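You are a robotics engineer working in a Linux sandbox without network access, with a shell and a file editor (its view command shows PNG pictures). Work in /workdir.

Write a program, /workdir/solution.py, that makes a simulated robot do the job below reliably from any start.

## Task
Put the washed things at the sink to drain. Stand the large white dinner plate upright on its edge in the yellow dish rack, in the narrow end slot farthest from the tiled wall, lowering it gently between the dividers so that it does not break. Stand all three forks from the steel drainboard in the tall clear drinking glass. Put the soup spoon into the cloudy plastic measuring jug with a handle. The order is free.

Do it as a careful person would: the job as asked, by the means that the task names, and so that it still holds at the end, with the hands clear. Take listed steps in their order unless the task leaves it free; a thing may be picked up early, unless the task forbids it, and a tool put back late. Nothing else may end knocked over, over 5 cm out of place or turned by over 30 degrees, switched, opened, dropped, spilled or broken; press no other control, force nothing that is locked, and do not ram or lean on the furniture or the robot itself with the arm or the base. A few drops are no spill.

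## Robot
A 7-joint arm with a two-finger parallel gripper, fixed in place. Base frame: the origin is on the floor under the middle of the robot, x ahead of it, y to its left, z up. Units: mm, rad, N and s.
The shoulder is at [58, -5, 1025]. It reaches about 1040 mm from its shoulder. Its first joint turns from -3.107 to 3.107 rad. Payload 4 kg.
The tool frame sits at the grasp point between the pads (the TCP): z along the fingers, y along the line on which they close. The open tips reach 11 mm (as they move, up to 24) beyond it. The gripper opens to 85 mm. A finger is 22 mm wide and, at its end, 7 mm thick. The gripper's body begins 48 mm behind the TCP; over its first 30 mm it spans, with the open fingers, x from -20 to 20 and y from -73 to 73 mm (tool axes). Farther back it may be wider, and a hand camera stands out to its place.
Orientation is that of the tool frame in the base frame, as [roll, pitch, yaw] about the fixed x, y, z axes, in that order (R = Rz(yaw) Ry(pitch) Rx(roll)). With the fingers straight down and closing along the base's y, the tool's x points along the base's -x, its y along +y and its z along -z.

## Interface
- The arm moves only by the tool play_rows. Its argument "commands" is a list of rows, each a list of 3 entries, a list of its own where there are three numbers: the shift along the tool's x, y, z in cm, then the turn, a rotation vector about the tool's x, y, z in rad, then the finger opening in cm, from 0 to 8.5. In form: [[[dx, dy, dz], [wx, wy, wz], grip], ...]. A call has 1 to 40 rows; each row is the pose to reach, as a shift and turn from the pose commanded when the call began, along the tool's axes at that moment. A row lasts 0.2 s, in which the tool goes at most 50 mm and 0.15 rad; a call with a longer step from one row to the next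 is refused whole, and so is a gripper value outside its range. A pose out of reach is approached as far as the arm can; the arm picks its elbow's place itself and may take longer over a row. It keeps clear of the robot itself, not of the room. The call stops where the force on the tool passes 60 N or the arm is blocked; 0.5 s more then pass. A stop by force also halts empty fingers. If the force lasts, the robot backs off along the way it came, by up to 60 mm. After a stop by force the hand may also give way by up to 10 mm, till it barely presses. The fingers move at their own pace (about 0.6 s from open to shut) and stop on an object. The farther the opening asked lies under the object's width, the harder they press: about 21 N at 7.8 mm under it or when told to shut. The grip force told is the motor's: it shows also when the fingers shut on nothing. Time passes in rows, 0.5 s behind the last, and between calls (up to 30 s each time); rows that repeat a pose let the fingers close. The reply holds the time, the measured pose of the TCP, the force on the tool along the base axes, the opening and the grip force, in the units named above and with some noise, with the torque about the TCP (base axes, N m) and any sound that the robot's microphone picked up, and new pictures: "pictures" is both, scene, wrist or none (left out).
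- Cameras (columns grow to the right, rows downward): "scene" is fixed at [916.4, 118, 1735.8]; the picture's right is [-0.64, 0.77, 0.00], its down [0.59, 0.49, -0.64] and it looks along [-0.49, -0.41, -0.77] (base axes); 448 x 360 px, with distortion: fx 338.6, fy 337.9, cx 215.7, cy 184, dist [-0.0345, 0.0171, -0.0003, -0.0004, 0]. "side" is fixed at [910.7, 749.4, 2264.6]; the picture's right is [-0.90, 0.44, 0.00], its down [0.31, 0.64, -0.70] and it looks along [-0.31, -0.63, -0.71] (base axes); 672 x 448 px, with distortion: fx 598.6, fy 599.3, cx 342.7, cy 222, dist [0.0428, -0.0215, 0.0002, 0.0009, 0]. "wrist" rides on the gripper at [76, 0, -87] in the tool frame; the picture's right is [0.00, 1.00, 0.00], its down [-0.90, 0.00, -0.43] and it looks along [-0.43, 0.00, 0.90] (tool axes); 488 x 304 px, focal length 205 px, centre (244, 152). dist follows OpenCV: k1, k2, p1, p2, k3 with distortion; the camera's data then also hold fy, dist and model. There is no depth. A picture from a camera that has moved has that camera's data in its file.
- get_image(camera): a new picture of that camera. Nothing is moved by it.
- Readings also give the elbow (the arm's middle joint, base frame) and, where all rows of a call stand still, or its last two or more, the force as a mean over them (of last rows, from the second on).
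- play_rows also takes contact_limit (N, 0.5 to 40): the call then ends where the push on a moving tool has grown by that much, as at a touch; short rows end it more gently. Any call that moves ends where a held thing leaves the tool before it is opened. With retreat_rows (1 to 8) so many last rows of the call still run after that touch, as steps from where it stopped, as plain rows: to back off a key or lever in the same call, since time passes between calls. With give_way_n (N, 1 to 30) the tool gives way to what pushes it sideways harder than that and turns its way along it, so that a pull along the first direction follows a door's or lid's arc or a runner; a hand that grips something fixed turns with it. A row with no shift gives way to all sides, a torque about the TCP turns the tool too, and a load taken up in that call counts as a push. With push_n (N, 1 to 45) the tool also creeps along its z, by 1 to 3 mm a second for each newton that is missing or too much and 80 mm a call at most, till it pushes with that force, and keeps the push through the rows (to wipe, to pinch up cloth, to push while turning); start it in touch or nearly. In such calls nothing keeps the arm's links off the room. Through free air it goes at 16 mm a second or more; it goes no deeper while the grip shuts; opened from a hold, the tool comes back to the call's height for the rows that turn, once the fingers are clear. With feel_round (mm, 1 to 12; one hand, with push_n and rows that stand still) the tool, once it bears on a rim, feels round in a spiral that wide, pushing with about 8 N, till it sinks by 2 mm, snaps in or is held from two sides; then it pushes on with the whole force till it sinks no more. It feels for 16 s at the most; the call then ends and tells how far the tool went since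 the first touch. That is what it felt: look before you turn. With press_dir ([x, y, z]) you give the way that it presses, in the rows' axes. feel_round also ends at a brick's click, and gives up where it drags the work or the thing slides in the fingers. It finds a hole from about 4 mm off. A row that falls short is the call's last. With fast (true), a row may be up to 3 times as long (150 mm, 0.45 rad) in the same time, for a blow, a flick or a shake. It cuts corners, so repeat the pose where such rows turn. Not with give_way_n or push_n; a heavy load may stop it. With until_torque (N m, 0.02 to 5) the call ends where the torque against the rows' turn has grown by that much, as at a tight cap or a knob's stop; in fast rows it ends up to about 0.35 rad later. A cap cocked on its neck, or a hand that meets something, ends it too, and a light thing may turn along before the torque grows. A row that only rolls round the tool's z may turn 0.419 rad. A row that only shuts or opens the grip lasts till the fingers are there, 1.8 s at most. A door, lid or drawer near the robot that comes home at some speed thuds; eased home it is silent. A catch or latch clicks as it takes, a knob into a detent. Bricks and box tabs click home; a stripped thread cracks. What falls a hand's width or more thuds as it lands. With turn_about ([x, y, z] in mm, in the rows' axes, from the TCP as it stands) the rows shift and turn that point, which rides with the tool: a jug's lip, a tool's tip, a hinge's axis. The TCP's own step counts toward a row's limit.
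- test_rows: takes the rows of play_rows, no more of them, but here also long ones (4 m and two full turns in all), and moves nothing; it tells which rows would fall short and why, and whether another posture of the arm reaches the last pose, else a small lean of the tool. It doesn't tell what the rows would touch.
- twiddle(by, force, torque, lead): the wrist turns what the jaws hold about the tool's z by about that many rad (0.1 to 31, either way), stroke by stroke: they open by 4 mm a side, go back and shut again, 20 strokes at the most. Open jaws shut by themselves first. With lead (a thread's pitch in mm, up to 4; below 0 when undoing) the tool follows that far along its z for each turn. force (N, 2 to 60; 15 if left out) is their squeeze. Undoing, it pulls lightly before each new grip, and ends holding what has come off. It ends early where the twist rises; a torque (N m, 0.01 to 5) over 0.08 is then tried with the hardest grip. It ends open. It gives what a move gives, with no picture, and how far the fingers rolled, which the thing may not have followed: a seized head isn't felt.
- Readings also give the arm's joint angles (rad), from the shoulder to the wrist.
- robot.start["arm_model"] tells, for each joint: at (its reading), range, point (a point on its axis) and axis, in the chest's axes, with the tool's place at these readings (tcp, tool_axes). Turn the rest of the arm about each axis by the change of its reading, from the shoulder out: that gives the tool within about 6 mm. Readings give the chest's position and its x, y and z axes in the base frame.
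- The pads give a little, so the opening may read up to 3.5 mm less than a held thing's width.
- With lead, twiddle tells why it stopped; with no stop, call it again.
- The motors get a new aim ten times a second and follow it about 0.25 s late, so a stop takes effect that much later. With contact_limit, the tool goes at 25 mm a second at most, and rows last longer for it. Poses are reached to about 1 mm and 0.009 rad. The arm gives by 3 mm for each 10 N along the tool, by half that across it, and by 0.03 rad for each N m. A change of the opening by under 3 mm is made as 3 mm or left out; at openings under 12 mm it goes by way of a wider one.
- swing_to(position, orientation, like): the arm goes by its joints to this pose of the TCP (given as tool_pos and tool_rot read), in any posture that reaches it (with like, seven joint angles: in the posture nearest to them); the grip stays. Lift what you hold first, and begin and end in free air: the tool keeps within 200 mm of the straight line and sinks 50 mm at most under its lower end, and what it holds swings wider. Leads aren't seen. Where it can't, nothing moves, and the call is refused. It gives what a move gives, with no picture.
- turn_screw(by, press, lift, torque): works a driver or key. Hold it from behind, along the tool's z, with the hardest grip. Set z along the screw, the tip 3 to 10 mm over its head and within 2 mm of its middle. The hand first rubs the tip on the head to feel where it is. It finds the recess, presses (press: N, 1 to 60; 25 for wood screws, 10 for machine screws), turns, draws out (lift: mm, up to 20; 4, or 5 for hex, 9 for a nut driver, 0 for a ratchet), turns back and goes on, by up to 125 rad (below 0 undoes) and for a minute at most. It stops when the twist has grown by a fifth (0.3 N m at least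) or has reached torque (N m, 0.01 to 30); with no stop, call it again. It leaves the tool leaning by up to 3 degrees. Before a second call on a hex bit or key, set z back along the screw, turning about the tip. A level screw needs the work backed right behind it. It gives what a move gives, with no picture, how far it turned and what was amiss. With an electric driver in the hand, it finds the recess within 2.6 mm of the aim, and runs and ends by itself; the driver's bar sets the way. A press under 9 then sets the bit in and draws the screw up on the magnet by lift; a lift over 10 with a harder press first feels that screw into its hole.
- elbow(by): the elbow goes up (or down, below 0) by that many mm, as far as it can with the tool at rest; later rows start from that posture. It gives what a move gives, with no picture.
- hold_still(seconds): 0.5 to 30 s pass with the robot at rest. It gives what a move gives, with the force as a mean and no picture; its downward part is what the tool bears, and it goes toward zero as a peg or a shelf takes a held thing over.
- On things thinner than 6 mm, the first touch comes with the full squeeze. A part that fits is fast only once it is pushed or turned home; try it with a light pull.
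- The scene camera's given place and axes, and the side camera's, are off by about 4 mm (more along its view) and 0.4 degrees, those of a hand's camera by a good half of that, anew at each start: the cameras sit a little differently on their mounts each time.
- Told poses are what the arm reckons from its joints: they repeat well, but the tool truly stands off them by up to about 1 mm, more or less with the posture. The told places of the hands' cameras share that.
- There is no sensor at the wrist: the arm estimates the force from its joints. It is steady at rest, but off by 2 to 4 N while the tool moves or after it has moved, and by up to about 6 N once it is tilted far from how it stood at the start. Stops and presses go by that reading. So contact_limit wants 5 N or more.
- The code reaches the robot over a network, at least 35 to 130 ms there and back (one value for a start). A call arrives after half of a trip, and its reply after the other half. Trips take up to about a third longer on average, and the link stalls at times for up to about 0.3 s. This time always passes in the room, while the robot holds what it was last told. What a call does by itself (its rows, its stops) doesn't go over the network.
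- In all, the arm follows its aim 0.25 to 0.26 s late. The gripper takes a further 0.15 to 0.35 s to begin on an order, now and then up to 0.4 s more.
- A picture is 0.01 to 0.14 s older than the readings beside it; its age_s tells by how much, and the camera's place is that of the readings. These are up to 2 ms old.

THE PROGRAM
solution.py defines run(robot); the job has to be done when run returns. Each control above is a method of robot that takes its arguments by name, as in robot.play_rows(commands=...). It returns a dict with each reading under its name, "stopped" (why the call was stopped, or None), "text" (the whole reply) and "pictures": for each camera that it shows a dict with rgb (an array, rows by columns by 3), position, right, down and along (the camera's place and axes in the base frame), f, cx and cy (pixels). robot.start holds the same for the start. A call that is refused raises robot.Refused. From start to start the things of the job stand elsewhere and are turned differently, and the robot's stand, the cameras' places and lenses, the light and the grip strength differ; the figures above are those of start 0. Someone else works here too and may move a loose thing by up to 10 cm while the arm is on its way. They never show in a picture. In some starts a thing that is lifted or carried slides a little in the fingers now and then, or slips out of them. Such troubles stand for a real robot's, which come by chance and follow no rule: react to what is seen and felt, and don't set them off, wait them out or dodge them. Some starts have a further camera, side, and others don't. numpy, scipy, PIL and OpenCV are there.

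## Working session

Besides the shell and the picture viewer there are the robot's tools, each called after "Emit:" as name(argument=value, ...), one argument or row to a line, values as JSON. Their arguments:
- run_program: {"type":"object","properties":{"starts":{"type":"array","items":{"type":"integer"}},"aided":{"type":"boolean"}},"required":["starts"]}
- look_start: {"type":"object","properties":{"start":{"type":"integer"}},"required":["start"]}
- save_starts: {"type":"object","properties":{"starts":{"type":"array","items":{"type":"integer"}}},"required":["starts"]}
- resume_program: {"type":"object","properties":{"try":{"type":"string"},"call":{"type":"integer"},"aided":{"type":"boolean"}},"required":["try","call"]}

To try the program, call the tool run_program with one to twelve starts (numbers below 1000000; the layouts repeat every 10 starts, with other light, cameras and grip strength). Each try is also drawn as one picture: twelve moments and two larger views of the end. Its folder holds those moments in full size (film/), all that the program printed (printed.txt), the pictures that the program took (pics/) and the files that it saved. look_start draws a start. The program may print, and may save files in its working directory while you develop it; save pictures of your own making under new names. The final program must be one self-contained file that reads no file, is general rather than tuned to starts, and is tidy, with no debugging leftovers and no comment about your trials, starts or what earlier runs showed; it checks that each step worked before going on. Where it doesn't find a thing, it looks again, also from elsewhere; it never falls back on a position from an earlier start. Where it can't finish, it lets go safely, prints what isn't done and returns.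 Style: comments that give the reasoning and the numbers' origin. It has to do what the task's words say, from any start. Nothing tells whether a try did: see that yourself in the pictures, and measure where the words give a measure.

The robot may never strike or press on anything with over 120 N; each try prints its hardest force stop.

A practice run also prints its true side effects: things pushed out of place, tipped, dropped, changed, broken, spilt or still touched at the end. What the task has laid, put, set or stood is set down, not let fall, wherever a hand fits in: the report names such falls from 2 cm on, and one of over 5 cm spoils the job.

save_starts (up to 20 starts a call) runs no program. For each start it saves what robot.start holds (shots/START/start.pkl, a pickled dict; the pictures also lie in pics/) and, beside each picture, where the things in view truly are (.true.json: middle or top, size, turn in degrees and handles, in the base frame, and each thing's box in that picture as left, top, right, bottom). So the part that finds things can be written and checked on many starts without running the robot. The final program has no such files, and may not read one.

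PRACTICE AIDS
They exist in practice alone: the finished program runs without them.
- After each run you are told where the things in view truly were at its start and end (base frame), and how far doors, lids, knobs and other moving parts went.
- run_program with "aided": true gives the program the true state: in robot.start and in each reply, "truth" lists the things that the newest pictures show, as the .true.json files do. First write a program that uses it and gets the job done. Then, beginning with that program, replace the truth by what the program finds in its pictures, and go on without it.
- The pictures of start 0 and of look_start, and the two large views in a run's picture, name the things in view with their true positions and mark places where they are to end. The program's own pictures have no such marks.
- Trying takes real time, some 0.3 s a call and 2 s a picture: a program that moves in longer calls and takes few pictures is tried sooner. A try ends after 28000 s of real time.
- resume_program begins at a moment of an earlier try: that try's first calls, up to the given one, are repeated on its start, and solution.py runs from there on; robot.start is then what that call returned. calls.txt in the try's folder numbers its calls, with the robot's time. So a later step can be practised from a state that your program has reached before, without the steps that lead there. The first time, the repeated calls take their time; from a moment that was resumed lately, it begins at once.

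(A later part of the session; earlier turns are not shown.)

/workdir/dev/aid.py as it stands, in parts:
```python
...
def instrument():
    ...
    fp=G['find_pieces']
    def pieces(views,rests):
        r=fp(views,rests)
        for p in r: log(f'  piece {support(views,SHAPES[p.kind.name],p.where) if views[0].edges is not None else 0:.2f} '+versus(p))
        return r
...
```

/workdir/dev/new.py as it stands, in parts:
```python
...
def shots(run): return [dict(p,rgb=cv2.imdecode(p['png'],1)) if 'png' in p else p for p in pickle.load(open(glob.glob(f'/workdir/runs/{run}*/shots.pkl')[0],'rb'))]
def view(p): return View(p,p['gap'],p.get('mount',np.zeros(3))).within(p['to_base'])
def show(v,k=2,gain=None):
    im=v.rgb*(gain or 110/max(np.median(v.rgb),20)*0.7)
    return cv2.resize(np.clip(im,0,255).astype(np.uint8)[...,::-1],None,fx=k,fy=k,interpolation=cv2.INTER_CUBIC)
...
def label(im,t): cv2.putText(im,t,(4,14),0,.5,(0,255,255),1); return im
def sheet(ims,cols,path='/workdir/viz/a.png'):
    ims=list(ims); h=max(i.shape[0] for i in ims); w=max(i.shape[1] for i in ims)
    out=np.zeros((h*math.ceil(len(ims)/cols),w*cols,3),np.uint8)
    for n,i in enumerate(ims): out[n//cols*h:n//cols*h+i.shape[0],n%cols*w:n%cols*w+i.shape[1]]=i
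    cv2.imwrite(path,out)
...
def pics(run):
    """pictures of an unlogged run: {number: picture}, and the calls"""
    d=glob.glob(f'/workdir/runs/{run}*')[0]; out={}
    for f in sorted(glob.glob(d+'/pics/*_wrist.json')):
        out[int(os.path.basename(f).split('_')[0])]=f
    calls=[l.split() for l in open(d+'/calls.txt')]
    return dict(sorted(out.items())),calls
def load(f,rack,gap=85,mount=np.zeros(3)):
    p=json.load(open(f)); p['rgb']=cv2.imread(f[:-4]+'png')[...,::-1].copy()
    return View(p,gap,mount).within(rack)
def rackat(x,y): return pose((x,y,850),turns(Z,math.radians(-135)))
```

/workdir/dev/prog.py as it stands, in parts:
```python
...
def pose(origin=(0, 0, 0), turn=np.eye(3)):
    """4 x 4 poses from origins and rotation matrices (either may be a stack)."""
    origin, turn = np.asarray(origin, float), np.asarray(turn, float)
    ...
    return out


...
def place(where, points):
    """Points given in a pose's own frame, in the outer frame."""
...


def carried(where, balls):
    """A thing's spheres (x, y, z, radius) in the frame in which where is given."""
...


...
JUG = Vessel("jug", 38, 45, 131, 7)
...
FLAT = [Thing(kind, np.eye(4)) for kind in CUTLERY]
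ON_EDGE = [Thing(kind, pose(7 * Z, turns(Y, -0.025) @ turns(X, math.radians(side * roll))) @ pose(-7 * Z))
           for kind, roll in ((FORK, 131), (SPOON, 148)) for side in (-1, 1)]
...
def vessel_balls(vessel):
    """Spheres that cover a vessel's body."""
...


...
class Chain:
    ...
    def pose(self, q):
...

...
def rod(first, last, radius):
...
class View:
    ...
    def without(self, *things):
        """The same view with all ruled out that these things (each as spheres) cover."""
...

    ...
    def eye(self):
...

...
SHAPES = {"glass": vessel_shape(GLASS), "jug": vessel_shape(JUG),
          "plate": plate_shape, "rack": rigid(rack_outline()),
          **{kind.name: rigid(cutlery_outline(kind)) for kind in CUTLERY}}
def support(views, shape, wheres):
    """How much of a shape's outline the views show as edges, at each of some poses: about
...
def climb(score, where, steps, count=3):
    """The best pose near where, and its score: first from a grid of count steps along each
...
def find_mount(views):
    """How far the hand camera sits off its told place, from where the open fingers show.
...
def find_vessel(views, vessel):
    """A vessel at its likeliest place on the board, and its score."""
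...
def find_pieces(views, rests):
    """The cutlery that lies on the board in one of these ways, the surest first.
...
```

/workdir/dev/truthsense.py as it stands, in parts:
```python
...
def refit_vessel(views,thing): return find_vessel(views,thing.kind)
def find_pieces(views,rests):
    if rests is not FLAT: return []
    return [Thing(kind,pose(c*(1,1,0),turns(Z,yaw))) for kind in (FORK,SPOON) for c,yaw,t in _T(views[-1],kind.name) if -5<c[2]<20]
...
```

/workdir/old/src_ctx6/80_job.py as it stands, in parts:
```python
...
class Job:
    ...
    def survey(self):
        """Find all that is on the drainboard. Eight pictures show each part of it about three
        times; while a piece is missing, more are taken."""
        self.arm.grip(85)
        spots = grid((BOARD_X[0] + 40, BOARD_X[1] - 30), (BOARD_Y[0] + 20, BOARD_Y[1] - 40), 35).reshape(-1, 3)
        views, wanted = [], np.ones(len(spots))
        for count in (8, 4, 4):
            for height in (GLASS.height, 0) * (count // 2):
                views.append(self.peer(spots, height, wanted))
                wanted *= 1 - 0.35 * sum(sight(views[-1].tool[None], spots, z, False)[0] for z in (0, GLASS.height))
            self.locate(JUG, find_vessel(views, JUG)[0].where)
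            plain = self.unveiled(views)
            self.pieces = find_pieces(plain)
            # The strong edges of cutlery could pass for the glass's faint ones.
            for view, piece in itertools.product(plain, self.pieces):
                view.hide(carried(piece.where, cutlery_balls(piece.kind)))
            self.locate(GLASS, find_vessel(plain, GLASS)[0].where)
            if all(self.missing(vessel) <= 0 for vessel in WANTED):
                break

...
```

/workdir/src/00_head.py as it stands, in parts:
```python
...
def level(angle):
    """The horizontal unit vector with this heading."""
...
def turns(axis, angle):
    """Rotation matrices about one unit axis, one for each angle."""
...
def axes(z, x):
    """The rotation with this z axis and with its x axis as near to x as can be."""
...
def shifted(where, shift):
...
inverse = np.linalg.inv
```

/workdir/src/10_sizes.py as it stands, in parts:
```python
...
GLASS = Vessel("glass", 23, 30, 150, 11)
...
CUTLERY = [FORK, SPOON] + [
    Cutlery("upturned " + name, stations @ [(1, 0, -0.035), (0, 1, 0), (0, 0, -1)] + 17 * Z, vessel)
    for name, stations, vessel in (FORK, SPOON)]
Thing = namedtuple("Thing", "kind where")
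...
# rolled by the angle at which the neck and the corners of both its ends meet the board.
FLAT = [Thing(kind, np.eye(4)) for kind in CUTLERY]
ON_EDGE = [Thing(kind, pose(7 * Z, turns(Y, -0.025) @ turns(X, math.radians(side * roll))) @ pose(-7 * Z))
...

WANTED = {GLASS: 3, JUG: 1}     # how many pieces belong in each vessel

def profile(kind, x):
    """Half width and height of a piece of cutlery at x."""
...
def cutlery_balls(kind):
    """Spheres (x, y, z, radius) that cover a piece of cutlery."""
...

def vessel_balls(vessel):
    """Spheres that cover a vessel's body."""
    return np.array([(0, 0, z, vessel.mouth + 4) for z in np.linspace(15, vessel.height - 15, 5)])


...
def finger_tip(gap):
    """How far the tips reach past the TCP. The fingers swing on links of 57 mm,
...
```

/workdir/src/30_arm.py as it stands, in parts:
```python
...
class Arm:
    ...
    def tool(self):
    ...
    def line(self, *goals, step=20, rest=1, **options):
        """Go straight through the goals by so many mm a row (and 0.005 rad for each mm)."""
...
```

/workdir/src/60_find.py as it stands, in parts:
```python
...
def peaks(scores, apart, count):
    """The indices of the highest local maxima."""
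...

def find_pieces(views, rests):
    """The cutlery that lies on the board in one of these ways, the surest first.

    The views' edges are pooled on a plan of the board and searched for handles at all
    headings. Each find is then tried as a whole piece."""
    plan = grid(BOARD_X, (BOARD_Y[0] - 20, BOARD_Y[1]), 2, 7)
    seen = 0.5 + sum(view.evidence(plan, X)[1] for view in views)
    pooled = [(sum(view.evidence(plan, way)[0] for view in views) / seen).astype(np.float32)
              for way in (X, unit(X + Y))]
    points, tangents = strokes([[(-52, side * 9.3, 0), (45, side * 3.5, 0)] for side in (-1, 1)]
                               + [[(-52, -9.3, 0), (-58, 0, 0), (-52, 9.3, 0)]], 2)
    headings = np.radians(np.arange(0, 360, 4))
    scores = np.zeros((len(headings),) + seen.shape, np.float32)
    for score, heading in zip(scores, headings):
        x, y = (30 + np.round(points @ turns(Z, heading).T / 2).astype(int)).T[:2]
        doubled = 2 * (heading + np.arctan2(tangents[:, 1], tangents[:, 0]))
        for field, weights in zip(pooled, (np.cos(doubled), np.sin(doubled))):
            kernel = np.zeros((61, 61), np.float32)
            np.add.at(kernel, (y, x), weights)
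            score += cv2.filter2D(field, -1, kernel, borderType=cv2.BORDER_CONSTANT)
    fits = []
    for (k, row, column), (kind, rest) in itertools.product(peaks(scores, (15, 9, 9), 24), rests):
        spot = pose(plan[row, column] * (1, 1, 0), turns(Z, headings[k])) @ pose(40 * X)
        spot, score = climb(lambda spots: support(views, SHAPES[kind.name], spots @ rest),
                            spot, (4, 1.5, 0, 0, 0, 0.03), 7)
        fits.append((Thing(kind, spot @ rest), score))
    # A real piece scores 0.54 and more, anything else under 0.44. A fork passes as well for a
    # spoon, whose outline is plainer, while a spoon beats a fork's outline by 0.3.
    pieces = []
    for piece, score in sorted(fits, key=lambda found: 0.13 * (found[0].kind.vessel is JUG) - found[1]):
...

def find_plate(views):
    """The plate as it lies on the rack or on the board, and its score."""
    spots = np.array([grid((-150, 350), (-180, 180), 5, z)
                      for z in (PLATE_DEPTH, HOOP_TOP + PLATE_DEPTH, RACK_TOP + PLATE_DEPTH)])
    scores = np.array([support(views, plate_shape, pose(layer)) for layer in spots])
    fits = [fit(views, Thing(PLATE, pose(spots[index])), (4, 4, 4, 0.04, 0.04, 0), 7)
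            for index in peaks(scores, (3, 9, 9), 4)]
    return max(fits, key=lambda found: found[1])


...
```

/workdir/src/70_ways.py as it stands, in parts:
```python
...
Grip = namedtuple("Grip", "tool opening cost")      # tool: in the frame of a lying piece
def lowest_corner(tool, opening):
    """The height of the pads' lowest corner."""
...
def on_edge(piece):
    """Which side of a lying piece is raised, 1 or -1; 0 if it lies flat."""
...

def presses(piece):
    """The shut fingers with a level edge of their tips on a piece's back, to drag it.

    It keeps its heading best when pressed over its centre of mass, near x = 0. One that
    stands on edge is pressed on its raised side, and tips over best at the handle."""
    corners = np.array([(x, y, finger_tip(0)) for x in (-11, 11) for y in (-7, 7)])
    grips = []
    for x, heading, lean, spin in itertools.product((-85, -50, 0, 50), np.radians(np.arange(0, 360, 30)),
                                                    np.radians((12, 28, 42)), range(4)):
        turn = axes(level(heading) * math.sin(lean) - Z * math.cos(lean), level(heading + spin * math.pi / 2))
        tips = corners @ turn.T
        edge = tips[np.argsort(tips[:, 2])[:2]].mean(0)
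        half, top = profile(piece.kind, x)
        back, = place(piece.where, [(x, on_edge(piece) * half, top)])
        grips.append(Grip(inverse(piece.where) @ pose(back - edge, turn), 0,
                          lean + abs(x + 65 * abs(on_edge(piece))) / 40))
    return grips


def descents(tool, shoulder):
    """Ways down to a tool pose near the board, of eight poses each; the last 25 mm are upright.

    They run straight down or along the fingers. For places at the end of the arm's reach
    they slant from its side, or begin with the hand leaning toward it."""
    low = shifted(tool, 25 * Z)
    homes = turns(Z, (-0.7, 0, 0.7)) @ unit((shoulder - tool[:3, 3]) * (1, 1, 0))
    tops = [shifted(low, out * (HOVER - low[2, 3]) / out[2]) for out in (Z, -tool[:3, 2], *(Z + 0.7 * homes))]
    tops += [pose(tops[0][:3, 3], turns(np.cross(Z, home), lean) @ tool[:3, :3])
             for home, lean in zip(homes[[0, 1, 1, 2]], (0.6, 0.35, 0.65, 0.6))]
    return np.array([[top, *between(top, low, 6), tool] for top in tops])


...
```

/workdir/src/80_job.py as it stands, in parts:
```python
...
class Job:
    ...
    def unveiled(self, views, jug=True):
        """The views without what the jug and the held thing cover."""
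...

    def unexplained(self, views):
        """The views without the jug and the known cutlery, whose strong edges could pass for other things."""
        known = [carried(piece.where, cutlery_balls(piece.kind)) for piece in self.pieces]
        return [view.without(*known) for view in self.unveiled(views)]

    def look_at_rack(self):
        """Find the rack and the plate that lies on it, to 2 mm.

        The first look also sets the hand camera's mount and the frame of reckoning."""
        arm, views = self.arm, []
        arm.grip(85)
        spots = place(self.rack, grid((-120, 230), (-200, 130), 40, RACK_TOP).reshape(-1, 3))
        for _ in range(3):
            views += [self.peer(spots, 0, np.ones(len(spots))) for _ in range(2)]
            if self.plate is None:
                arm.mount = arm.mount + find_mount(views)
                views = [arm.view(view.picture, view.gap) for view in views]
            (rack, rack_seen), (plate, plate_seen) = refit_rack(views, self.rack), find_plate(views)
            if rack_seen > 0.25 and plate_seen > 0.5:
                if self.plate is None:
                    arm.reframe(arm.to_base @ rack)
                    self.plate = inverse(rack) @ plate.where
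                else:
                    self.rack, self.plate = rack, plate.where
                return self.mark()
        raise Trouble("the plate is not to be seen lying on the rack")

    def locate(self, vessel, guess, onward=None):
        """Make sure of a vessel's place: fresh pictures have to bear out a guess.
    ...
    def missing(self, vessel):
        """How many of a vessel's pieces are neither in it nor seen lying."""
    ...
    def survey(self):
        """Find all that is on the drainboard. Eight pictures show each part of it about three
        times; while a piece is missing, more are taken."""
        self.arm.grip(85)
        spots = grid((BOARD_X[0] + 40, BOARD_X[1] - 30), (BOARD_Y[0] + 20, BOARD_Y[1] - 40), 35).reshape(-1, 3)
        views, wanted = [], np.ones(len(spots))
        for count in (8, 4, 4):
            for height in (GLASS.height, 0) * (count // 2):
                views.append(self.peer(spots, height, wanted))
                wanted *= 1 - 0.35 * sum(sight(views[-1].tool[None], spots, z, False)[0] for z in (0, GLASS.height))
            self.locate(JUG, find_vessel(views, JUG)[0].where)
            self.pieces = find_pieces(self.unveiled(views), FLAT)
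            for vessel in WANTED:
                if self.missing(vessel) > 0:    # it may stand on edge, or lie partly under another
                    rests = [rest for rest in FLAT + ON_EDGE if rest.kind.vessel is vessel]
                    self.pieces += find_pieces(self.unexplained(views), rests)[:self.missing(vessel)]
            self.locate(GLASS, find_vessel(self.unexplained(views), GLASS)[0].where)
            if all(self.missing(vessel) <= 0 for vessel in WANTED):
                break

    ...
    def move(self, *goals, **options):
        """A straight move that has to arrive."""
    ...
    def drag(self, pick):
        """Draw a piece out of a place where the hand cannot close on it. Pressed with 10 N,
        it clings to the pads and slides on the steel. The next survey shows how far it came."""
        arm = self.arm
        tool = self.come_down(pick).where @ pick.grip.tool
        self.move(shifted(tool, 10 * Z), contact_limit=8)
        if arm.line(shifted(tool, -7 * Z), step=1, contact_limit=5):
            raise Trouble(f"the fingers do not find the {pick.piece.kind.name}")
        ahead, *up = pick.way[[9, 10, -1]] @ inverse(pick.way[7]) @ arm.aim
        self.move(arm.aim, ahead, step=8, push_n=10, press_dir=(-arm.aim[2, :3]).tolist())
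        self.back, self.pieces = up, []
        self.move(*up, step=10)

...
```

View /workdir/viz/a.png

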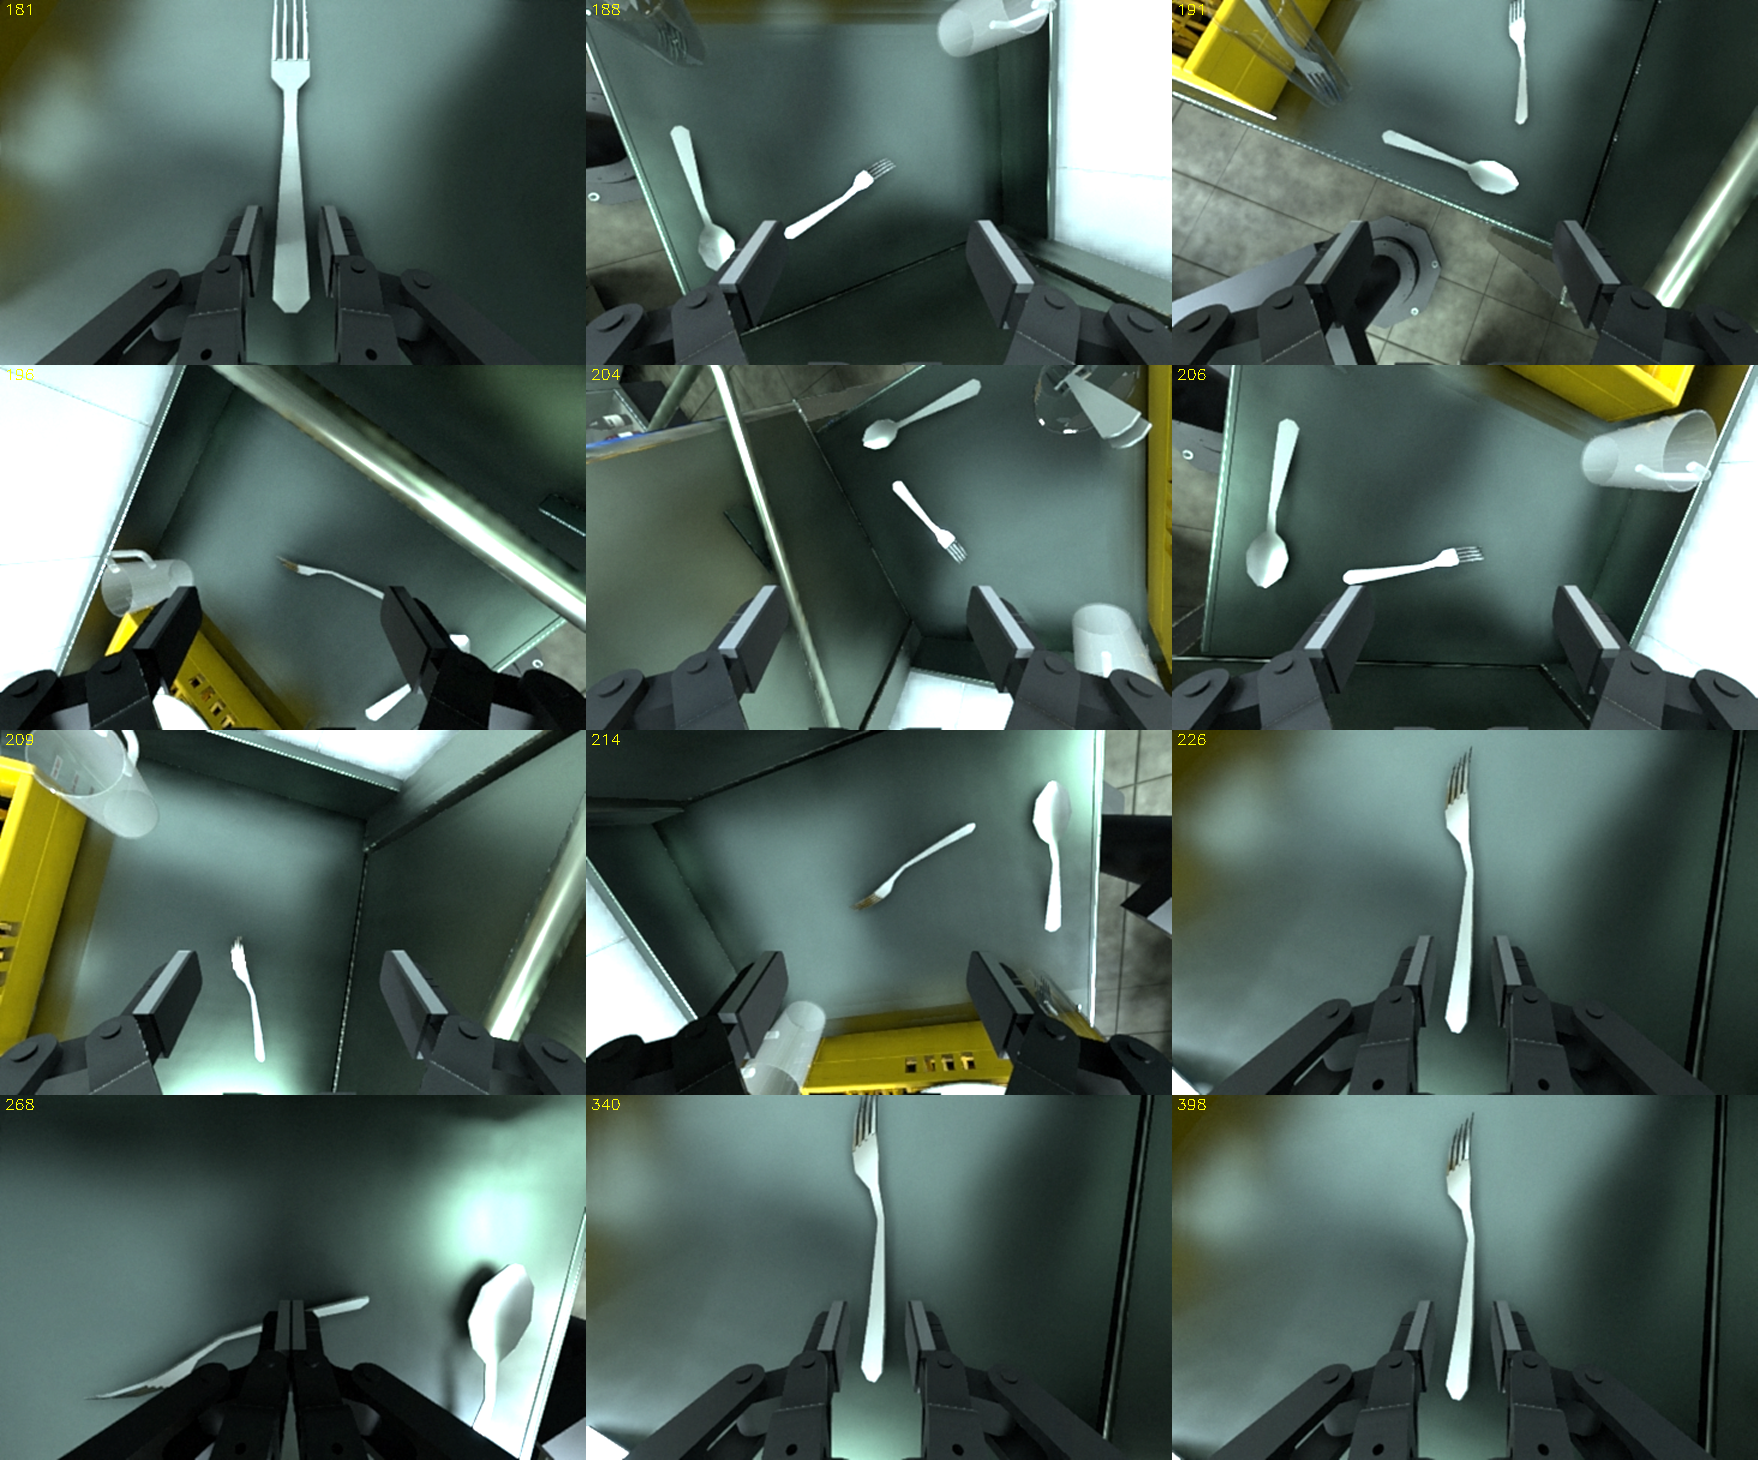

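```bash
cd /workdir && cat > dev/ev.py <<'E'
from dev.new import *
import prog
def all_fits(views,rests):
    out=[]; cl=prog.climb
    def c(*a):
        r=cl(*a); out.append(r); return r
    prog.climb=c; find_pieces(views,rests); prog.climb=cl
    return [(k%len(rests),w,float(s)) for k,(w,s) in enumerate(out)]
RESTS=FLAT+ON_EDGE
NAMES=['F','S','uF','uS','eF-','eF+','eS-','eS+']
def clusters(fits):
    """best score of each rest per cluster of places"""
    cs=[]
    for k,w,s in sorted(fits,key=lambda f:-f[2]):
        spine=place(w,np.linspace(-90,90,10)[:,None]*X)
        for c in cs:
            if (rod(*place(c[0],[-95*X,95*X]),12)(spine)<0).mean()>=0.35: c[1][k]=max(c[1][k],s); break
        else:
            sc=np.zeros(8); sc[k]=s; cs.append((w,sc))
    return cs
E
cat > t.py <<'E'
from dev.ev import *
F,C=pics('020_start102'); R=rackat(655,-191)
m=find_mount([load(F[n],np.eye(4)) for n in (5,7)]); print(m)
N=list(F); jug=pose((310,257,0)); res={}
V=[load(F[n],R,85,m) for n in N[3:11]]; jug=find_vessel(V,JUG)[0].where; print(jug[:2,3])
print(NAMES)
for first in (188,233,275,344,402,465,551,670,727,774,813,851,888,925,980,1022,1057,1100):
    i=N.index(first); V=[load(F[n],R,85,m).without(carried(jug,vessel_balls(JUG))) for n in N[i:i+8]]
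    f=res[first]=all_fits(V,RESTS)
    for w,sc in clusters(f)[:4]:
        if sc.max()>0.43: print(first,w[:2,3].round(),round(math.degrees(math.atan2(w[1,0],w[0,0]))),sc,flush=True)
pickle.dump(res,open('/tmp/ev102.pkl','wb'))
E
OMP_NUM_THREADS=1 python3 t.py > /tmp/a.txt 2>&1 &
cat > t2.py <<'E'
from dev.ev import *
res={}
for d in sorted(glob.glob('/workdir/runs/01[3467]_*/shots.pkl')):
    run=d.split('/')[-2]; P=shots(run)
    S=[p for p in P if p['tag'].endswith('survey/peer')][:8]
    jug=[p for p in P if 'jug' in p.get('vessels',{})][0]['vessels']['jug']
    V=[view(p).without(carried(jug,vessel_balls(JUG))) for p in S]
    f=res[run]=all_fits(V,RESTS)
    for w,sc in clusters(f)[:6]:
        if sc.max()>0.43: print(run,w[:2,3].round(),round(math.degrees(math.atan2(w[1,0],w[0,0]))),sc,flush=True)
pickle.dump(res,open('/tmp/evlog.pkl','wb'))
E
OMP_NUM_THREADS=1 python3 t2.py > /tmp/b.txt 2>&1; wait; cat /tmp/a.txt /tmp/b.txt
```

```text
[-3.79  0.77  5.67]
[283.7  233.28]
['F', 'S', 'uF', 'uS', 'eF-', 'eF+', 'eS-', 'eS+']
188 [ 475. -193.] 0 [0.51 0.85 0.35 0.55 0.26 0.39 0.42 0.62]
188 [515. -19.] 112 [0.49 0.53 0.38 0.45 0.39 0.64 0.42 0.65]
188 [224. 205.] 97 [0.34 0.37 0.33 0.33 0.33 0.46 0.36 0.46]
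188 [230. -23.] -95 [0.34 0.33 0.34 0.34 0.41 0.45 0.45 0.45]
233 [ 475. -194.] 0 [0.51 0.85 0.41 0.54 0.3  0.38 0.44 0.59]
233 [512. -15.] 114 [0.44 0.46 0.38 0.41 0.36 0.61 0.4  0.56]
233 [673. 127.] 92 [0.28 0.27 0.27 0.28 0.45 0.39 0.39 0.37]
233 [673. -48.] -92 [0.29 0.27 0.28 0.3  0.44 0.45 0.42 0.39]
275 [ 475. -193.] 0 [0.51 0.86 0.4  0.57 0.32 0.39 0.48 0.6 ]
275 [511. -17.] 108 [0.43 0.5  0.37 0.44 0.35 0.65 0.38 0.65]
344 [ 475. -193.] 0 [0.49 0.86 0.38 0.55 0.32 0.38 0.43 0.59]
344 [510. -15.] 109 [0.47 0.49 0.4  0.43 0.4  0.65 0.38 0.63]
402 [ 475. -193.] 0 [0.52 0.84 0.36 0.5  0.35 0.38 0.44 0.55]
402 [511. -16.] 109 [0.48 0.51 0.38 0.43 0.39 0.65 0.37 0.64]
402 [224. 204.] 97 [0.   0.37 0.34 0.37 0.4  0.52 0.4  0.46]
402 [ 680. -145.] 85 [0.31 0.29 0.3  0.34 0.45 0.26 0.47 0.28]
465 [ 475. -193.] 0 [0.48 0.83 0.35 0.52 0.34 0.36 0.44 0.49]
465 [510. -15.] 108 [0.47 0.46 0.41 0.42 0.41 0.65 0.35 0.62]
465 [224. 202.] 100 [0.36 0.38 0.35 0.34 0.43 0.49 0.43 0.5 ]
465 [236.  13.] 89 [0.34 0.37 0.32 0.31 0.44 0.46 0.4  0.41]
551 [399.  -6.] 117 [0.45 0.88 0.34 0.61 0.32 0.3  0.55 0.55]
551 [510. -17.] 109 [0.41 0.41 0.34 0.4  0.36 0.63 0.39 0.59]
551 [237.  41.] 90 [0.33 0.3  0.35 0.32 0.43 0.44 0.4  0.41]
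670 [511. -16.] 109 [0.47 0.5  0.37 0.4  0.37 0.65 0.37 0.62]
670 [ 674. -105.] -90 [0.33 0.36 0.32 0.37 0.45 0.48 0.47 0.47]
670 [234.  98.] -88 [0.32 0.32 0.31 0.32 0.45 0.41 0.44 0.41]
727 [513. -20.] 107 [0.4  0.46 0.36 0.42 0.38 0.6  0.37 0.62]
774 [508. -15.] 105 [0.49 0.55 0.42 0.47 0.41 0.66 0.4  0.66]
774 [237.  64.] 89 [0.37 0.36 0.33 0.33 0.51 0.55 0.45 0.48]
774 [ 674. -145.] -92 [0.3  0.28 0.3  0.32 0.46 0.47 0.46 0.45]
774 [671. 117.] 91 [0.28 0.27 0.27 0.3  0.44 0.24 0.44 0.26]
813 [511. -21.] 104 [0.48 0.52 0.41 0.47 0.4  0.63 0.39 0.63]
813 [236.  -3.] -89 [0.35 0.33 0.33 0.32 0.47 0.47 0.41 0.45]
813 [231. 195.] 92 [0.32 0.34 0.31 0.35 0.38 0.47 0.39 0.41]
851 [508. -16.] 105 [0.43 0.43 0.37 0.4  0.35 0.62 0.37 0.59]
851 [ 674. -138.] 92 [0.3  0.27 0.27 0.27 0.51 0.26 0.32 0.24]
851 [672.  93.] -91 [0.27 0.24 0.27 0.25 0.24 0.46 0.21 0.39]
888 [508. -17.] 101 [0.44 0.45 0.36 0.42 0.38 0.63 0.38 0.61]
888 [234. 145.] -87 [0.37 0.36 0.35 0.36 0.46 0.43 0.42 0.43]
925 [504. -17.] 95 [0.46 0.49 0.38 0.43 0.35 0.64 0.41 0.61]
925 [226. 214.] 94 [0.35 0.38 0.38 0.39 0.47 0.49 0.39 0.45]
980 [504. -17.] 95 [0.44 0.44 0.36 0.4  0.4  0.64 0.4  0.58]
980 [225. 180.] 96 [0.33 0.32 0.32 0.31 0.45 0.48 0.44 0.46]
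980 [237.  21.] 90 [0.34 0.32 0.33 0.31 0.39 0.47 0.42 0.41]
1022 [502. -17.] 93 [0.49 0.49 0.39 0.43 0.36 0.68 0.42 0.63]
1057 [502. -17.] 93 [0.42 0.47 0.37 0.43 0.38 0.63 0.39 0.63]
1057 [238.   8.] 89 [0.37 0.35 0.32 0.3  0.54 0.57 0.38 0.39]
1057 [237. 150.] 90 [0.35 0.35 0.3  0.27 0.3  0.44 0.28 0.35]
1057 [680. -74.] 86 [0.29 0.27 0.28 0.31 0.43 0.26 0.43 0.27]
1100 [507. -20.] 86 [0.4  0.45 0.65 0.68 0.43 0.35 0.49 0.47]
1100 [ 626. -249.] -6 [0.3  0.26 0.3  0.3  0.47 0.42 0.42 0.33]
1100 [335. 254.] -176 [0.32 0.34 0.35 0.35 0.45 0.43 0.41 0.41]
013_start51 [ 428. -157.] 15 [0.52 0.89 0.39 0.62 0.32 0.4  0.48 0.65]
013_start51 [368.  19.] -39 [0.74 0.63 0.57 0.48 0.51 0.44 0.53 0.48]
013_start51 [605. -53.] 101 [0.68 0.62 0.47 0.48 0.37 0.58 0.4  0.56]
013_start51 [508. 117.] -83 [0.67 0.66 0.42 0.44 0.46 0.37 0.53 0.45]
013_start51 [669. -33.] 92 [0.29 0.27 0.32 0.29 0.44 0.28 0.4  0.24]
013_start53 [ 482. -216.] 8 [0.49 0.83 0.38 0.59 0.29 0.39 0.46 0.6 ]
013_start53 [ 389. -130.] 1 [0.7  0.67 0.49 0.49 0.43 0.44 0.51 0.56]
013_start53 [479. -64.] 0 [0.68 0.68 0.5  0.5  0.46 0.43 0.55 0.51]
013_start53 [593.  66.] 58 [0.61 0.67 0.47 0.49 0.38 0.38 0.55 0.52]
014_start66 [ 467. -195.] 0 [0.53 0.87 0.41 0.56 0.32 0.43 0.5  0.62]
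014_start66 [ 470. -130.] 0 [0.74 0.66 0.52 0.47 0.47 0.52 0.5  0.56]
014_start66 [470. -65.] 0 [0.67 0.61 0.49 0.46 0.47 0.49 0.52 0.52]
014_start66 [547.   9.] -2 [0.64 0.62 0.43 0.47 0.55 0.4  0.57 0.47]
014_start67 [ 472. -191.] 0 [0.52 0.85 0.37 0.61 0.3  0.39 0.51 0.59]
014_start67 [ 475. -126.] 0 [0.73 0.67 0.53 0.48 0.46 0.5  0.53 0.56]
014_start67 [334.  16.] -149 [0.68 0.66 0.42 0.45 0.35 0.55 0.41 0.55]
014_start67 [533.  85.] 69 [0.68 0.67 0.55 0.51 0.4  0.45 0.53 0.57]
014_start68 [ 474. -191.] 0 [0.4  0.78 0.33 0.51 0.23 0.28 0.36 0.52]
014_start68 [341. -21.] 178 [0.72 0.71 0.41 0.41 0.42 0.46 0.48 0.5 ]
014_start68 [431. -80.] -171 [0.7  0.67 0.47 0.43 0.41 0.41 0.46 0.49]
014_start68 [585. 149.] -142 [0.59 0.61 0.37 0.39 0.32 0.38 0.42 0.46]
016_start70 [ 476. -193.] 0 [0.54 0.89 0.39 0.57 0.3  0.41 0.48 0.59]
016_start70 [ 471. -130.] -177 [0.75 0.61 0.55 0.44 0.51 0.49 0.48 0.5 ]
016_start70 [610. -66.] -87 [0.7  0.63 0.42 0.42 0.57 0.35 0.5  0.39]
016_start70 [555.  30.] -85 [0.67 0.63 0.39 0.43 0.51 0.35 0.5  0.41]
016_start72 [ 474. -190.] 0 [0.52 0.86 0.4  0.57 0.3  0.45 0.45 0.66]
016_start72 [466. -97.] 176 [0.74 0.59 0.59 0.49 0.5  0.46 0.52 0.49]
016_start72 [612. -92.] 87 [0.73 0.59 0.6  0.47 0.4  0.55 0.42 0.52]
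016_start72 [417. 164.] 56 [0.67 0.65 0.43 0.43 0.49 0.35 0.49 0.4 ]
017_start6 [ 471. -191.] 0 [0.47 0.84 0.34 0.56 0.28 0.36 0.44 0.59]
017_start6 [ 474. -126.] 0 [0.72 0.67 0.49 0.46 0.43 0.48 0.48 0.52]
017_start6 [474. -62.] 0 [0.71 0.66 0.48 0.46 0.46 0.47 0.51 0.53]
017_start6 [550.  12.] -2 [0.71 0.67 0.5  0.5  0.52 0.41 0.57 0.5 ]
017_start6 [233. -84.] -89 [0.34 0.33 0.32 0.32 0.45 0.42 0.37 0.39]
017_start7 [ 476. -196.] 0 [0.53 0.81 0.4  0.6  0.3  0.44 0.51 0.63]
017_start7 [ 478. -131.] 0 [0.69 0.65 0.54 0.52 0.45 0.44 0.53 0.56]
017_start7 [537.  76.] 69 [0.61 0.67 0.49 0.53 0.38 0.38 0.51 0.55]
017_start7 [343.  13.] -149 [0.59 0.63 0.39 0.44 0.38 0.49 0.42 0.53]
```

```bash
cd /workdir && cat > t.py <<'E'
from dev.ev import *
F,C=pics('020_start102'); R=rackat(655,-191); m=np.array([-3.79,0.77,5.67]); N=list(F); jug=pose((283.7,233.3,0))
def rep(name,V,f):
    out=[]
    for w,sc in clusters(f)[:8]:
        k=np.argmax(sc-0.13*np.array([0,1,0,1,0,0,1,1]))
        kk,w,s=max((x for x in f if x[0]==k and abs(x[2]-sc[k])<1e-9),key=lambda x:x[2])
        if s>0.45:
            sh=[support(V,SHAPES[RESTS[k].kind.name],w@pose(np.outer((-d,d),X))@RESTS[k].where).max() for d in (25,50)]
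            out.append(f'{NAMES[k]}{w[:2,3].round().astype(int).tolist()} {s:.2f}/{s-sh[0]:.2f}/{s-sh[1]:.2f}')
    print(name,'; '.join(out))
for first,f in pickle.load(open('/tmp/ev102.pkl','rb')).items():
    i=N.index(first); V=[load(F[n],R,85,m).without(carried(jug,vessel_balls(JUG))) for n in N[i:i+8]]
    rep(first,V,f)
for run,f in pickle.load(open('/tmp/evlog.pkl','rb')).items():
    P=shots(run); S=[p for p in P if p['tag'].endswith('survey/peer')][:8]
    jug=[p for p in P if 'jug' in p.get('vessels',{})][0]['vessels']['jug']
    rep(run,[view(p).without(carried(jug,vessel_balls(JUG))) for p in S],f)
E
python3 t.py
```

```text
188 S[475, -193] 0.85/0.53/0.68; eF+[513, -16] 0.64/0.34/0.39; eF+[224, 205] 0.46/0.07/0.18
233 S[475, -194] 0.85/0.45/0.65; eF+[512, -15] 0.61/0.32/0.40
275 S[475, -193] 0.86/0.49/0.65; eF+[511, -17] 0.65/0.36/0.44
344 S[475, -193] 0.86/0.51/0.72; eF+[510, -15] 0.65/0.35/0.43
402 S[475, -193] 0.84/0.49/0.70; eF+[511, -16] 0.65/0.37/0.43; eF+[224, 204] 0.52/0.12/0.27
465 S[475, -193] 0.83/0.48/0.67; eF+[510, -15] 0.65/0.34/0.45; eF+[228, 193] 0.49/0.08/0.15; eF+[236, 13] 0.46/0.02/0.04
551 S[399, -6] 0.88/0.55/0.75; eF+[510, -17] 0.63/0.35/0.46
670 eF+[511, -16] 0.65/0.35/0.44; eF+[674, -105] 0.48/0.03/0.03; eF-[234, 98] 0.45/0.03/0.02
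727 eF+[511, -17] 0.60/0.33/0.41
774 eF+[508, -15] 0.66/0.35/0.45; eF+[237, 64] 0.55/0.04/0.08; eF+[674, -145] 0.47/0.01/0.04
813 eF+[509, -17] 0.63/0.36/0.43; eF-[236, -3] 0.47/0.01/0.03; eF+[231, 195] 0.47/0.03/0.03
851 eF+[508, -16] 0.62/0.34/0.43; eF-[674, -138] 0.51/0.03/0.06; eF+[672, 93] 0.46/0.00/0.03
888 eF+[508, -17] 0.63/0.35/0.42; eF-[234, 145] 0.46/0.01/0.04
925 eF+[504, -17] 0.64/0.34/0.45; eF+[226, 214] 0.49/0.03/0.10
980 eF+[504, -17] 0.64/0.33/0.44; eF+[225, 180] 0.48/0.04/0.15; eF+[237, 21] 0.47/0.02/0.05
1022 eF+[502, -17] 0.68/0.36/0.48
1057 eF+[502, -17] 0.63/0.34/0.43; eF+[238, 8] 0.57/0.03/0.08
1100 uF[507, -16] 0.65/0.36/0.48; eF-[626, -249] 0.47/0.05/0.25; eF-[335, 254] 0.45/0.03/0.09
013_start51 S[428, -157] 0.89/0.55/0.74; F[368, 19] 0.74/0.41/0.55; F[605, -53] 0.68/0.39/0.47; F[508, 117] 0.67/0.40/0.48
013_start53 S[482, -216] 0.83/0.51/0.66; F[389, -130] 0.70/0.38/0.48; F[479, -64] 0.68/0.36/0.48; F[594, 68] 0.61/0.31/0.40
014_start66 S[467, -195] 0.87/0.51/0.69; F[470, -130] 0.74/0.40/0.55; F[470, -65] 0.67/0.34/0.46; F[547, 9] 0.64/0.30/0.47
014_start67 S[472, -191] 0.85/0.50/0.64; F[475, -126] 0.73/0.40/0.53; F[334, 16] 0.68/0.41/0.50; F[533, 85] 0.68/0.39/0.49
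014_start68 S[474, -191] 0.78/0.56/0.69; F[341, -21] 0.72/0.43/0.56; F[431, -80] 0.70/0.42/0.52; F[582, 146] 0.59/0.35/0.45
016_start70 S[476, -193] 0.89/0.54/0.71; F[471, -130] 0.75/0.41/0.56; F[610, -66] 0.70/0.43/0.52; F[555, 30] 0.67/0.39/0.50
016_start72 S[474, -190] 0.86/0.54/0.70; F[466, -97] 0.74/0.42/0.55; F[612, -92] 0.73/0.45/0.57; F[417, 164] 0.67/0.36/0.49
017_start6 S[471, -191] 0.84/0.54/0.68; F[474, -126] 0.72/0.42/0.52; F[474, -62] 0.71/0.41/0.53; F[550, 12] 0.71/0.41/0.53
017_start7 S[476, -196] 0.81/0.44/0.60; F[478, -131] 0.69/0.35/0.46; F[538, 80] 0.61/0.31/0.44; F[339, 12] 0.59/0.35/0.41
```

```bash
cd /workdir && cat > t2.py <<'E'
from dev.sub import sub
s=open('/workdir/src/10_sizes.py').read()
a=s.index('FLAT = [Thing'); b=s.index('WANTED = ')
sub('10_sizes.py',s[a:b],'''RESTS = [Thing(kind, np.eye(4)) for kind in CUTLERY] + [
    Thing(kind, pose(7 * Z, turns(Y, -0.025) @ turns(X, math.radians(side * roll))) @ pose(-7 * Z))
    for kind, roll in ((FORK, 131), (SPOON, 148)) for side in (-1, 1)]

''')
sub('60_find.py','''def find_pieces(views, rests):
    """The cutlery that lies on the board in one of these ways, the surest first.

    The views' edges are pooled on a plan of the board and searched for handles at all
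    headings. Each find is then tried as a whole piece."""
''','''def find_handles(views):
    """The likeliest poses of cutlery on the board, going by its handle alone.

    The views' edges are pooled on a plan of the board, which is searched at all headings."""
''')
s=open('/workdir/src/60_find.py').read()
a=s.index('    fits = []\n    for (k, row'); b=s.index('def find_plate')
sub('60_find.py',s[a:b],'''    return [pose(plan[row, column] * (1, 1, 0), turns(Z, headings[k])) @ pose(40 * X)
            for k, row, column in peaks(scores, (15, 9, 9), 32)]


def find_pieces(views):
    """The cutlery that lies on the board. Each handle is tried as a whole piece in each of its rests."""
    fits = []
    for spot, (kind, rest) in itertools.product(find_handles(views), RESTS):
        spot, score = climb(lambda spots: support(views, SHAPES[kind.name], spots @ rest),
                            spot, (4, 1.5, 0, 0, 0, 0.03), 7)
        # A fork passes as well for a spoon, whose outline is plainer, while a spoon beats
        # a fork's outline by 0.3.
        fits.append((score - 0.13 * (kind.vessel is JUG), Thing(kind, spot @ rest)))
    pieces = []
    for _, piece in sorted(fits, key=lambda found: -found[0]):
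        # A real piece scores 0.54 and more, and 0.3 less if moved 25 mm along itself. The
        # straight edge of a fitting may score as much, but loses under 0.13 by such a move.
        score, *beside = support(views, SHAPES[piece.kind.name], piece.where @ pose(np.outer((0, -25, 25), X)))
        if score > max(0.48, max(beside) + 0.2):
            pieces.append(piece)
            views = [view.without(covering(piece)) for view in views]
    return pieces


''')
sub('10_sizes.py','''def vessel_balls(vessel):''','''def covering(piece):
    """Those spheres in the frame in which the piece is placed."""
    return carried(piece.where, cutlery_balls(piece.kind))


def vessel_balls(vessel):''')
s=open('/workdir/src/80_job.py').read()
a=s.index('            self.pieces = find_pieces(self.unveiled'); b=s.index('            if all(self.missing(vessel) <= 0')
sub('80_job.py',s[a:b],'''            plain = self.unveiled(views)
            self.pieces = find_pieces(plain)
            # The strong edges of cutlery could pass for the glass's faint ones.
            plain = [view.without(*map(covering, self.pieces)) for view in plain]
            self.locate(GLASS, find_vessel(plain, GLASS)[0].where)
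''')
s=open('/workdir/src/80_job.py').read()
a=s.index('    def unexplained('); b=s.index('    def look_at_rack')
sub('80_job.py',s[a:b],'')
s=open('/workdir/src/70_ways.py').read()
a=s.index('def presses('); b=s.index('def descents')
sub('70_ways.py',s[a:b],'''def presses(piece):
    """The shut fingers with a level edge of their tips on a piece's back, to drag it.

    It keeps its heading best when pressed over its centre of mass, near x = 0. One that
    stands on edge is pressed on its raised side and tips over best at the handle; there
    the tips' edge has to run across it, or it would slide past."""
    corners = np.array([(x, y, finger_tip(0)) for x in (-11, 11) for y in (-7, 7)])
    grips, raised = [], on_edge(piece)
    for x, heading, lean, spin in itertools.product((-85, -50, 0, 50), np.radians(np.arange(0, 360, 30)),
                                                    np.radians((12, 28, 42)), range(4)):
        if not raised or abs(level(heading) @ piece.where[:3, 0]) > 0.7:
            turn = axes(level(heading) * math.sin(lean) - Z * math.cos(lean), level(heading + spin * math.pi / 2))
            tips = corners @ turn.T
            edge = tips[np.argsort(tips[:, 2])[:2]].mean(0)
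            half, top = profile(piece.kind, x)
            back, = place(piece.where, [(x, raised * half, top)])
            grips.append(Grip(inverse(piece.where) @ pose(back - edge, turn), 0, lean + abs(x + 65 * abs(raised)) / 40))
    return grips


''')
sub('80_job.py','''        """Draw a piece out of a place where the hand cannot close on it. Pressed with 10 N,
        it clings to the pads and slides on the steel. The next survey shows how far it came."""
''','''        """Draw a piece out of a place where the hand cannot close on it. Pressed with 10 N, it lies
        flat, clings to the pads and slides on the steel. The next survey shows how far it came."""
''')
sub('80_job.py','''        if arm.line(shifted(tool, -7 * Z), step=1, contact_limit=5):
''','''        if arm.line(shifted(tool, (self.board - 5 - lowest_corner(tool, 0)) * Z), step=1, contact_limit=5):
''')
E
python3 t2.py && sed -i 's/def pieces(views,rests):/def pieces(views):/; s/r=fp(views,rests)/r=fp(views)/' dev/aid.py && sed -i 's/^def find_pieces(views,rests):/def find_pieces(views):/; /if rests is not FLAT/d' dev/truthsense.py && ./build.sh final && cat > t.py <<'E'
from dev.new import *
import time
def say(name,V):
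    t=time.time(); r=find_pieces(V)
    print(name,[(p.kind.name,on_edge(p),p.where[:2,3].round().astype(int).tolist()) for p in r],round(time.time()-t),flush=True)
if sys.argv[1]=='a':
  F,C=pics('020_start102'); R=rackat(655,-191); m=np.array([-3.79,0.77,5.67]); N=list(F); jug=pose((283.7,233.3,0))
  for first in (11,188,233,275,402,465,551,670,727,774,851,1057,1100):
    i=N.index(first); say(first,[load(F[n],R,85,m).without(carried(jug,vessel_balls(JUG))) for n in N[i:i+8]])
else:
  for run,after in (('018',0),('018',43),('017_start7',242),('017_start7',272),('017_start7',143),('017_start6',200),('019',148),('019',263),('013_start53',0),('014_start68',0),('016_start72',0)):
    P=shots(run); S=[p for p in P if p['tag'].endswith('survey/peer') and p['call']>after][:8]
    jug=[p for p in P if 'jug' in p.get('vessels',{})][-1 if after else 0]['vessels']['jug']
    say((run,after),[view(p).without(carried(jug,vessel_balls(JUG))) for p in S])
E
export OMP_NUM_THREADS=1; python3 t.py a > /tmp/a.txt 2>&1 & python3 t.py b > /tmp/b.txt 2>&1; wait; cat /tmp/a.txt /tmp/b.txt
```

```text
11 [('fork', 0, [467, -101]), ('spoon', 0, [475, -193]), ('fork', 0, [612, -96]), ('fork', 0, [420, 160]), ('fork', 1, [467, -107])] 11
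188 [('spoon', 0, [475, -193]), ('fork', 1, [508, -18])] 11
233 [('spoon', 0, [475, -194]), ('fork', 1, [508, -18])] 12
275 [('spoon', 0, [475, -193]), ('fork', 1, [506, -18])] 10
402 [('spoon', 0, [475, -193]), ('fork', 1, [506, -18])] 17
465 [('spoon', 0, [475, -193]), ('fork', 1, [505, -17])] 18
551 [('spoon', 0, [399, -6]), ('fork', 1, [506, -19])] 17
670 [('fork', 1, [506, -18])] 13
727 [('fork', 1, [506, -19])] 16
774 [('fork', 1, [503, -17])] 16
851 [('fork', 1, [503, -17])] 10
1057 [('fork', 1, [497, -17])] 10
1100 [('upturned fork', 0, [507, -16])] 11
('018', 0) [('fork', 0, [423, 18]), ('spoon', 0, [352, -227]), ('fork', -1, [478, -192])] 10
('018', 43) [('fork', 0, [422, 18]), ('spoon', 0, [352, -227]), ('fork', -1, [476, -192])] 11
('017_start7', 242) [('upturned fork', 0, [435, 9]), ('spoon', 0, [580, 15]), ('upturned fork', 0, [486, -46]), ('fork', 0, [539, 79]), ('upturned fork', 0, [537, 77])] 11
('017_start7', 272) [('spoon', 0, [579, 15]), ('upturned fork', 0, [434, 8]), ('upturned fork', 0, [485, -46]), ('fork', 0, [540, 81])] 11
('017_start7', 143) [('upturned fork', 0, [523, -113]), ('spoon', 0, [579, 14]), ('fork', 0, [539, 78]), ('upturned fork', 0, [434, 7])] 16
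Traceback (most recent call last):
  File "/workdir/t.py", line 14, in <module>
    say((run,after),[view(p).without(carried(jug,vessel_balls(JUG))) for p in S])
    ~~~^^^^^^^^^^^^^^^^^^^^^^^^^^^^^^^^^^^^^^^^^^^^^^^^^^^^^^^^^^^^^^^^^^^^^^^^^^
  File "/workdir/t.py", line 4, in say
    t=time.time(); r=find_pieces(V)
                     ~~~~~~~~~~~^^^
  File "/workdir/dev/prog.py", line 958, in find_pieces
    for spot, (kind, rest) in itertools.product(find_handles(views), RESTS):
                                                ~~~~~~~~~~~~^^^^^^^
  File "/workdir/dev/prog.py", line 938, in find_handles
    pooled = [(sum(view.evidence(plan, way)[0] for view in views) / seen).astype(np.float32)
              ^^^^^^^^^^^^^^^^^^^^^^^^^^^^^^^^^^^^^^^^^^^^^^^^^^^^^^^^^^^^^^^^^^
AttributeError: 'float' object has no attribute 'astype'
```

```bash
cd /workdir && cat > t2.py <<'E'
from dev.new import *
F,C=pics('020_start102'); R=rackat(655,-191); m=np.array([-3.79,0.77,5.67])
print(place(inverse(R),[(58,-5,1025)]))
ns=(525,530,536,540,586,589,592,640,643,648,651,653)
for n in ns:
    v=load(F[n],R,16,m); print(n,v.tool[:3,3].round(),v.tool[:3,2].round(2))
print(' '.join(f'{c[0]}:{c[1]}{c[3][0]}' for c in C[466:490]));print(' '.join(f'{c[0]}:{c[1]}{c[3][0]}' for c in C[524:545]))
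sheet([label(show(load(F[n],R,16),1.2),str(n)) for n in ns],3)
E
python3 t2.py
```

```text
[[ 290.62 -553.66  175.  ]]
525 [ 479. -202.  201.] [-0.37  0.44 -0.82]
530 [273.  96. 253.] [ 0.46  0.19 -0.87]
536 [284. 225. 394.] [-0.01  0.68 -0.73]
540 [430. -67. 200.] [-0.37  0.74 -0.56]
586 [431. -68. 200.] [-0.26  0.51 -0.82]
589 [312.  58. 313.] [ 0.23  0.93 -0.27]
592 [411. -55. 200.] [-0.42  0.56 -0.71]
640 [411. -55. 201.] [-0.34  0.46 -0.82]
643 [335.  73. 286.] [-0.36  0.19 -0.91]
648 [281. 226. 392.] [ 0.21  0.76 -0.62]
651 [283. 227. 395.] [ 0.    0.7  -0.71]
653 [283. 231. 313.] [ 0.01  0.68 -0.73]
467:1316.2p 468:1320.2p 469:1320.3g 470:1324.0s 471:1326.4s 472:1329.7s 473:1333.0s 474:1333.1g 475:1339.2s 476:1343.8s 477:1346.7s 478:1349.9s 479:1350.0g 480:1368.6s 481:1372.3s 482:1372.4g 483:1379.6p 484:1382.8p 485:1384.0p 486:1386.8p 487:1388.4p 488:1391.6s 489:1394.5s 490:1397.4s
525:1484.0p 526:1488.1p 527:1488.2g 528:1492.0s 529:1495.5s 530:1495.5g 531:1513.3s 532:1516.6s 533:1516.7g 534:1523.9p 535:1527.3p 536:1528.5p 537:1531.3p 538:1532.9p 539:1535.4s 540:1537.7s 541:1537.8g 542:1540.7s 543:1543.0s 544:1543.1g 545:1546.0s
```

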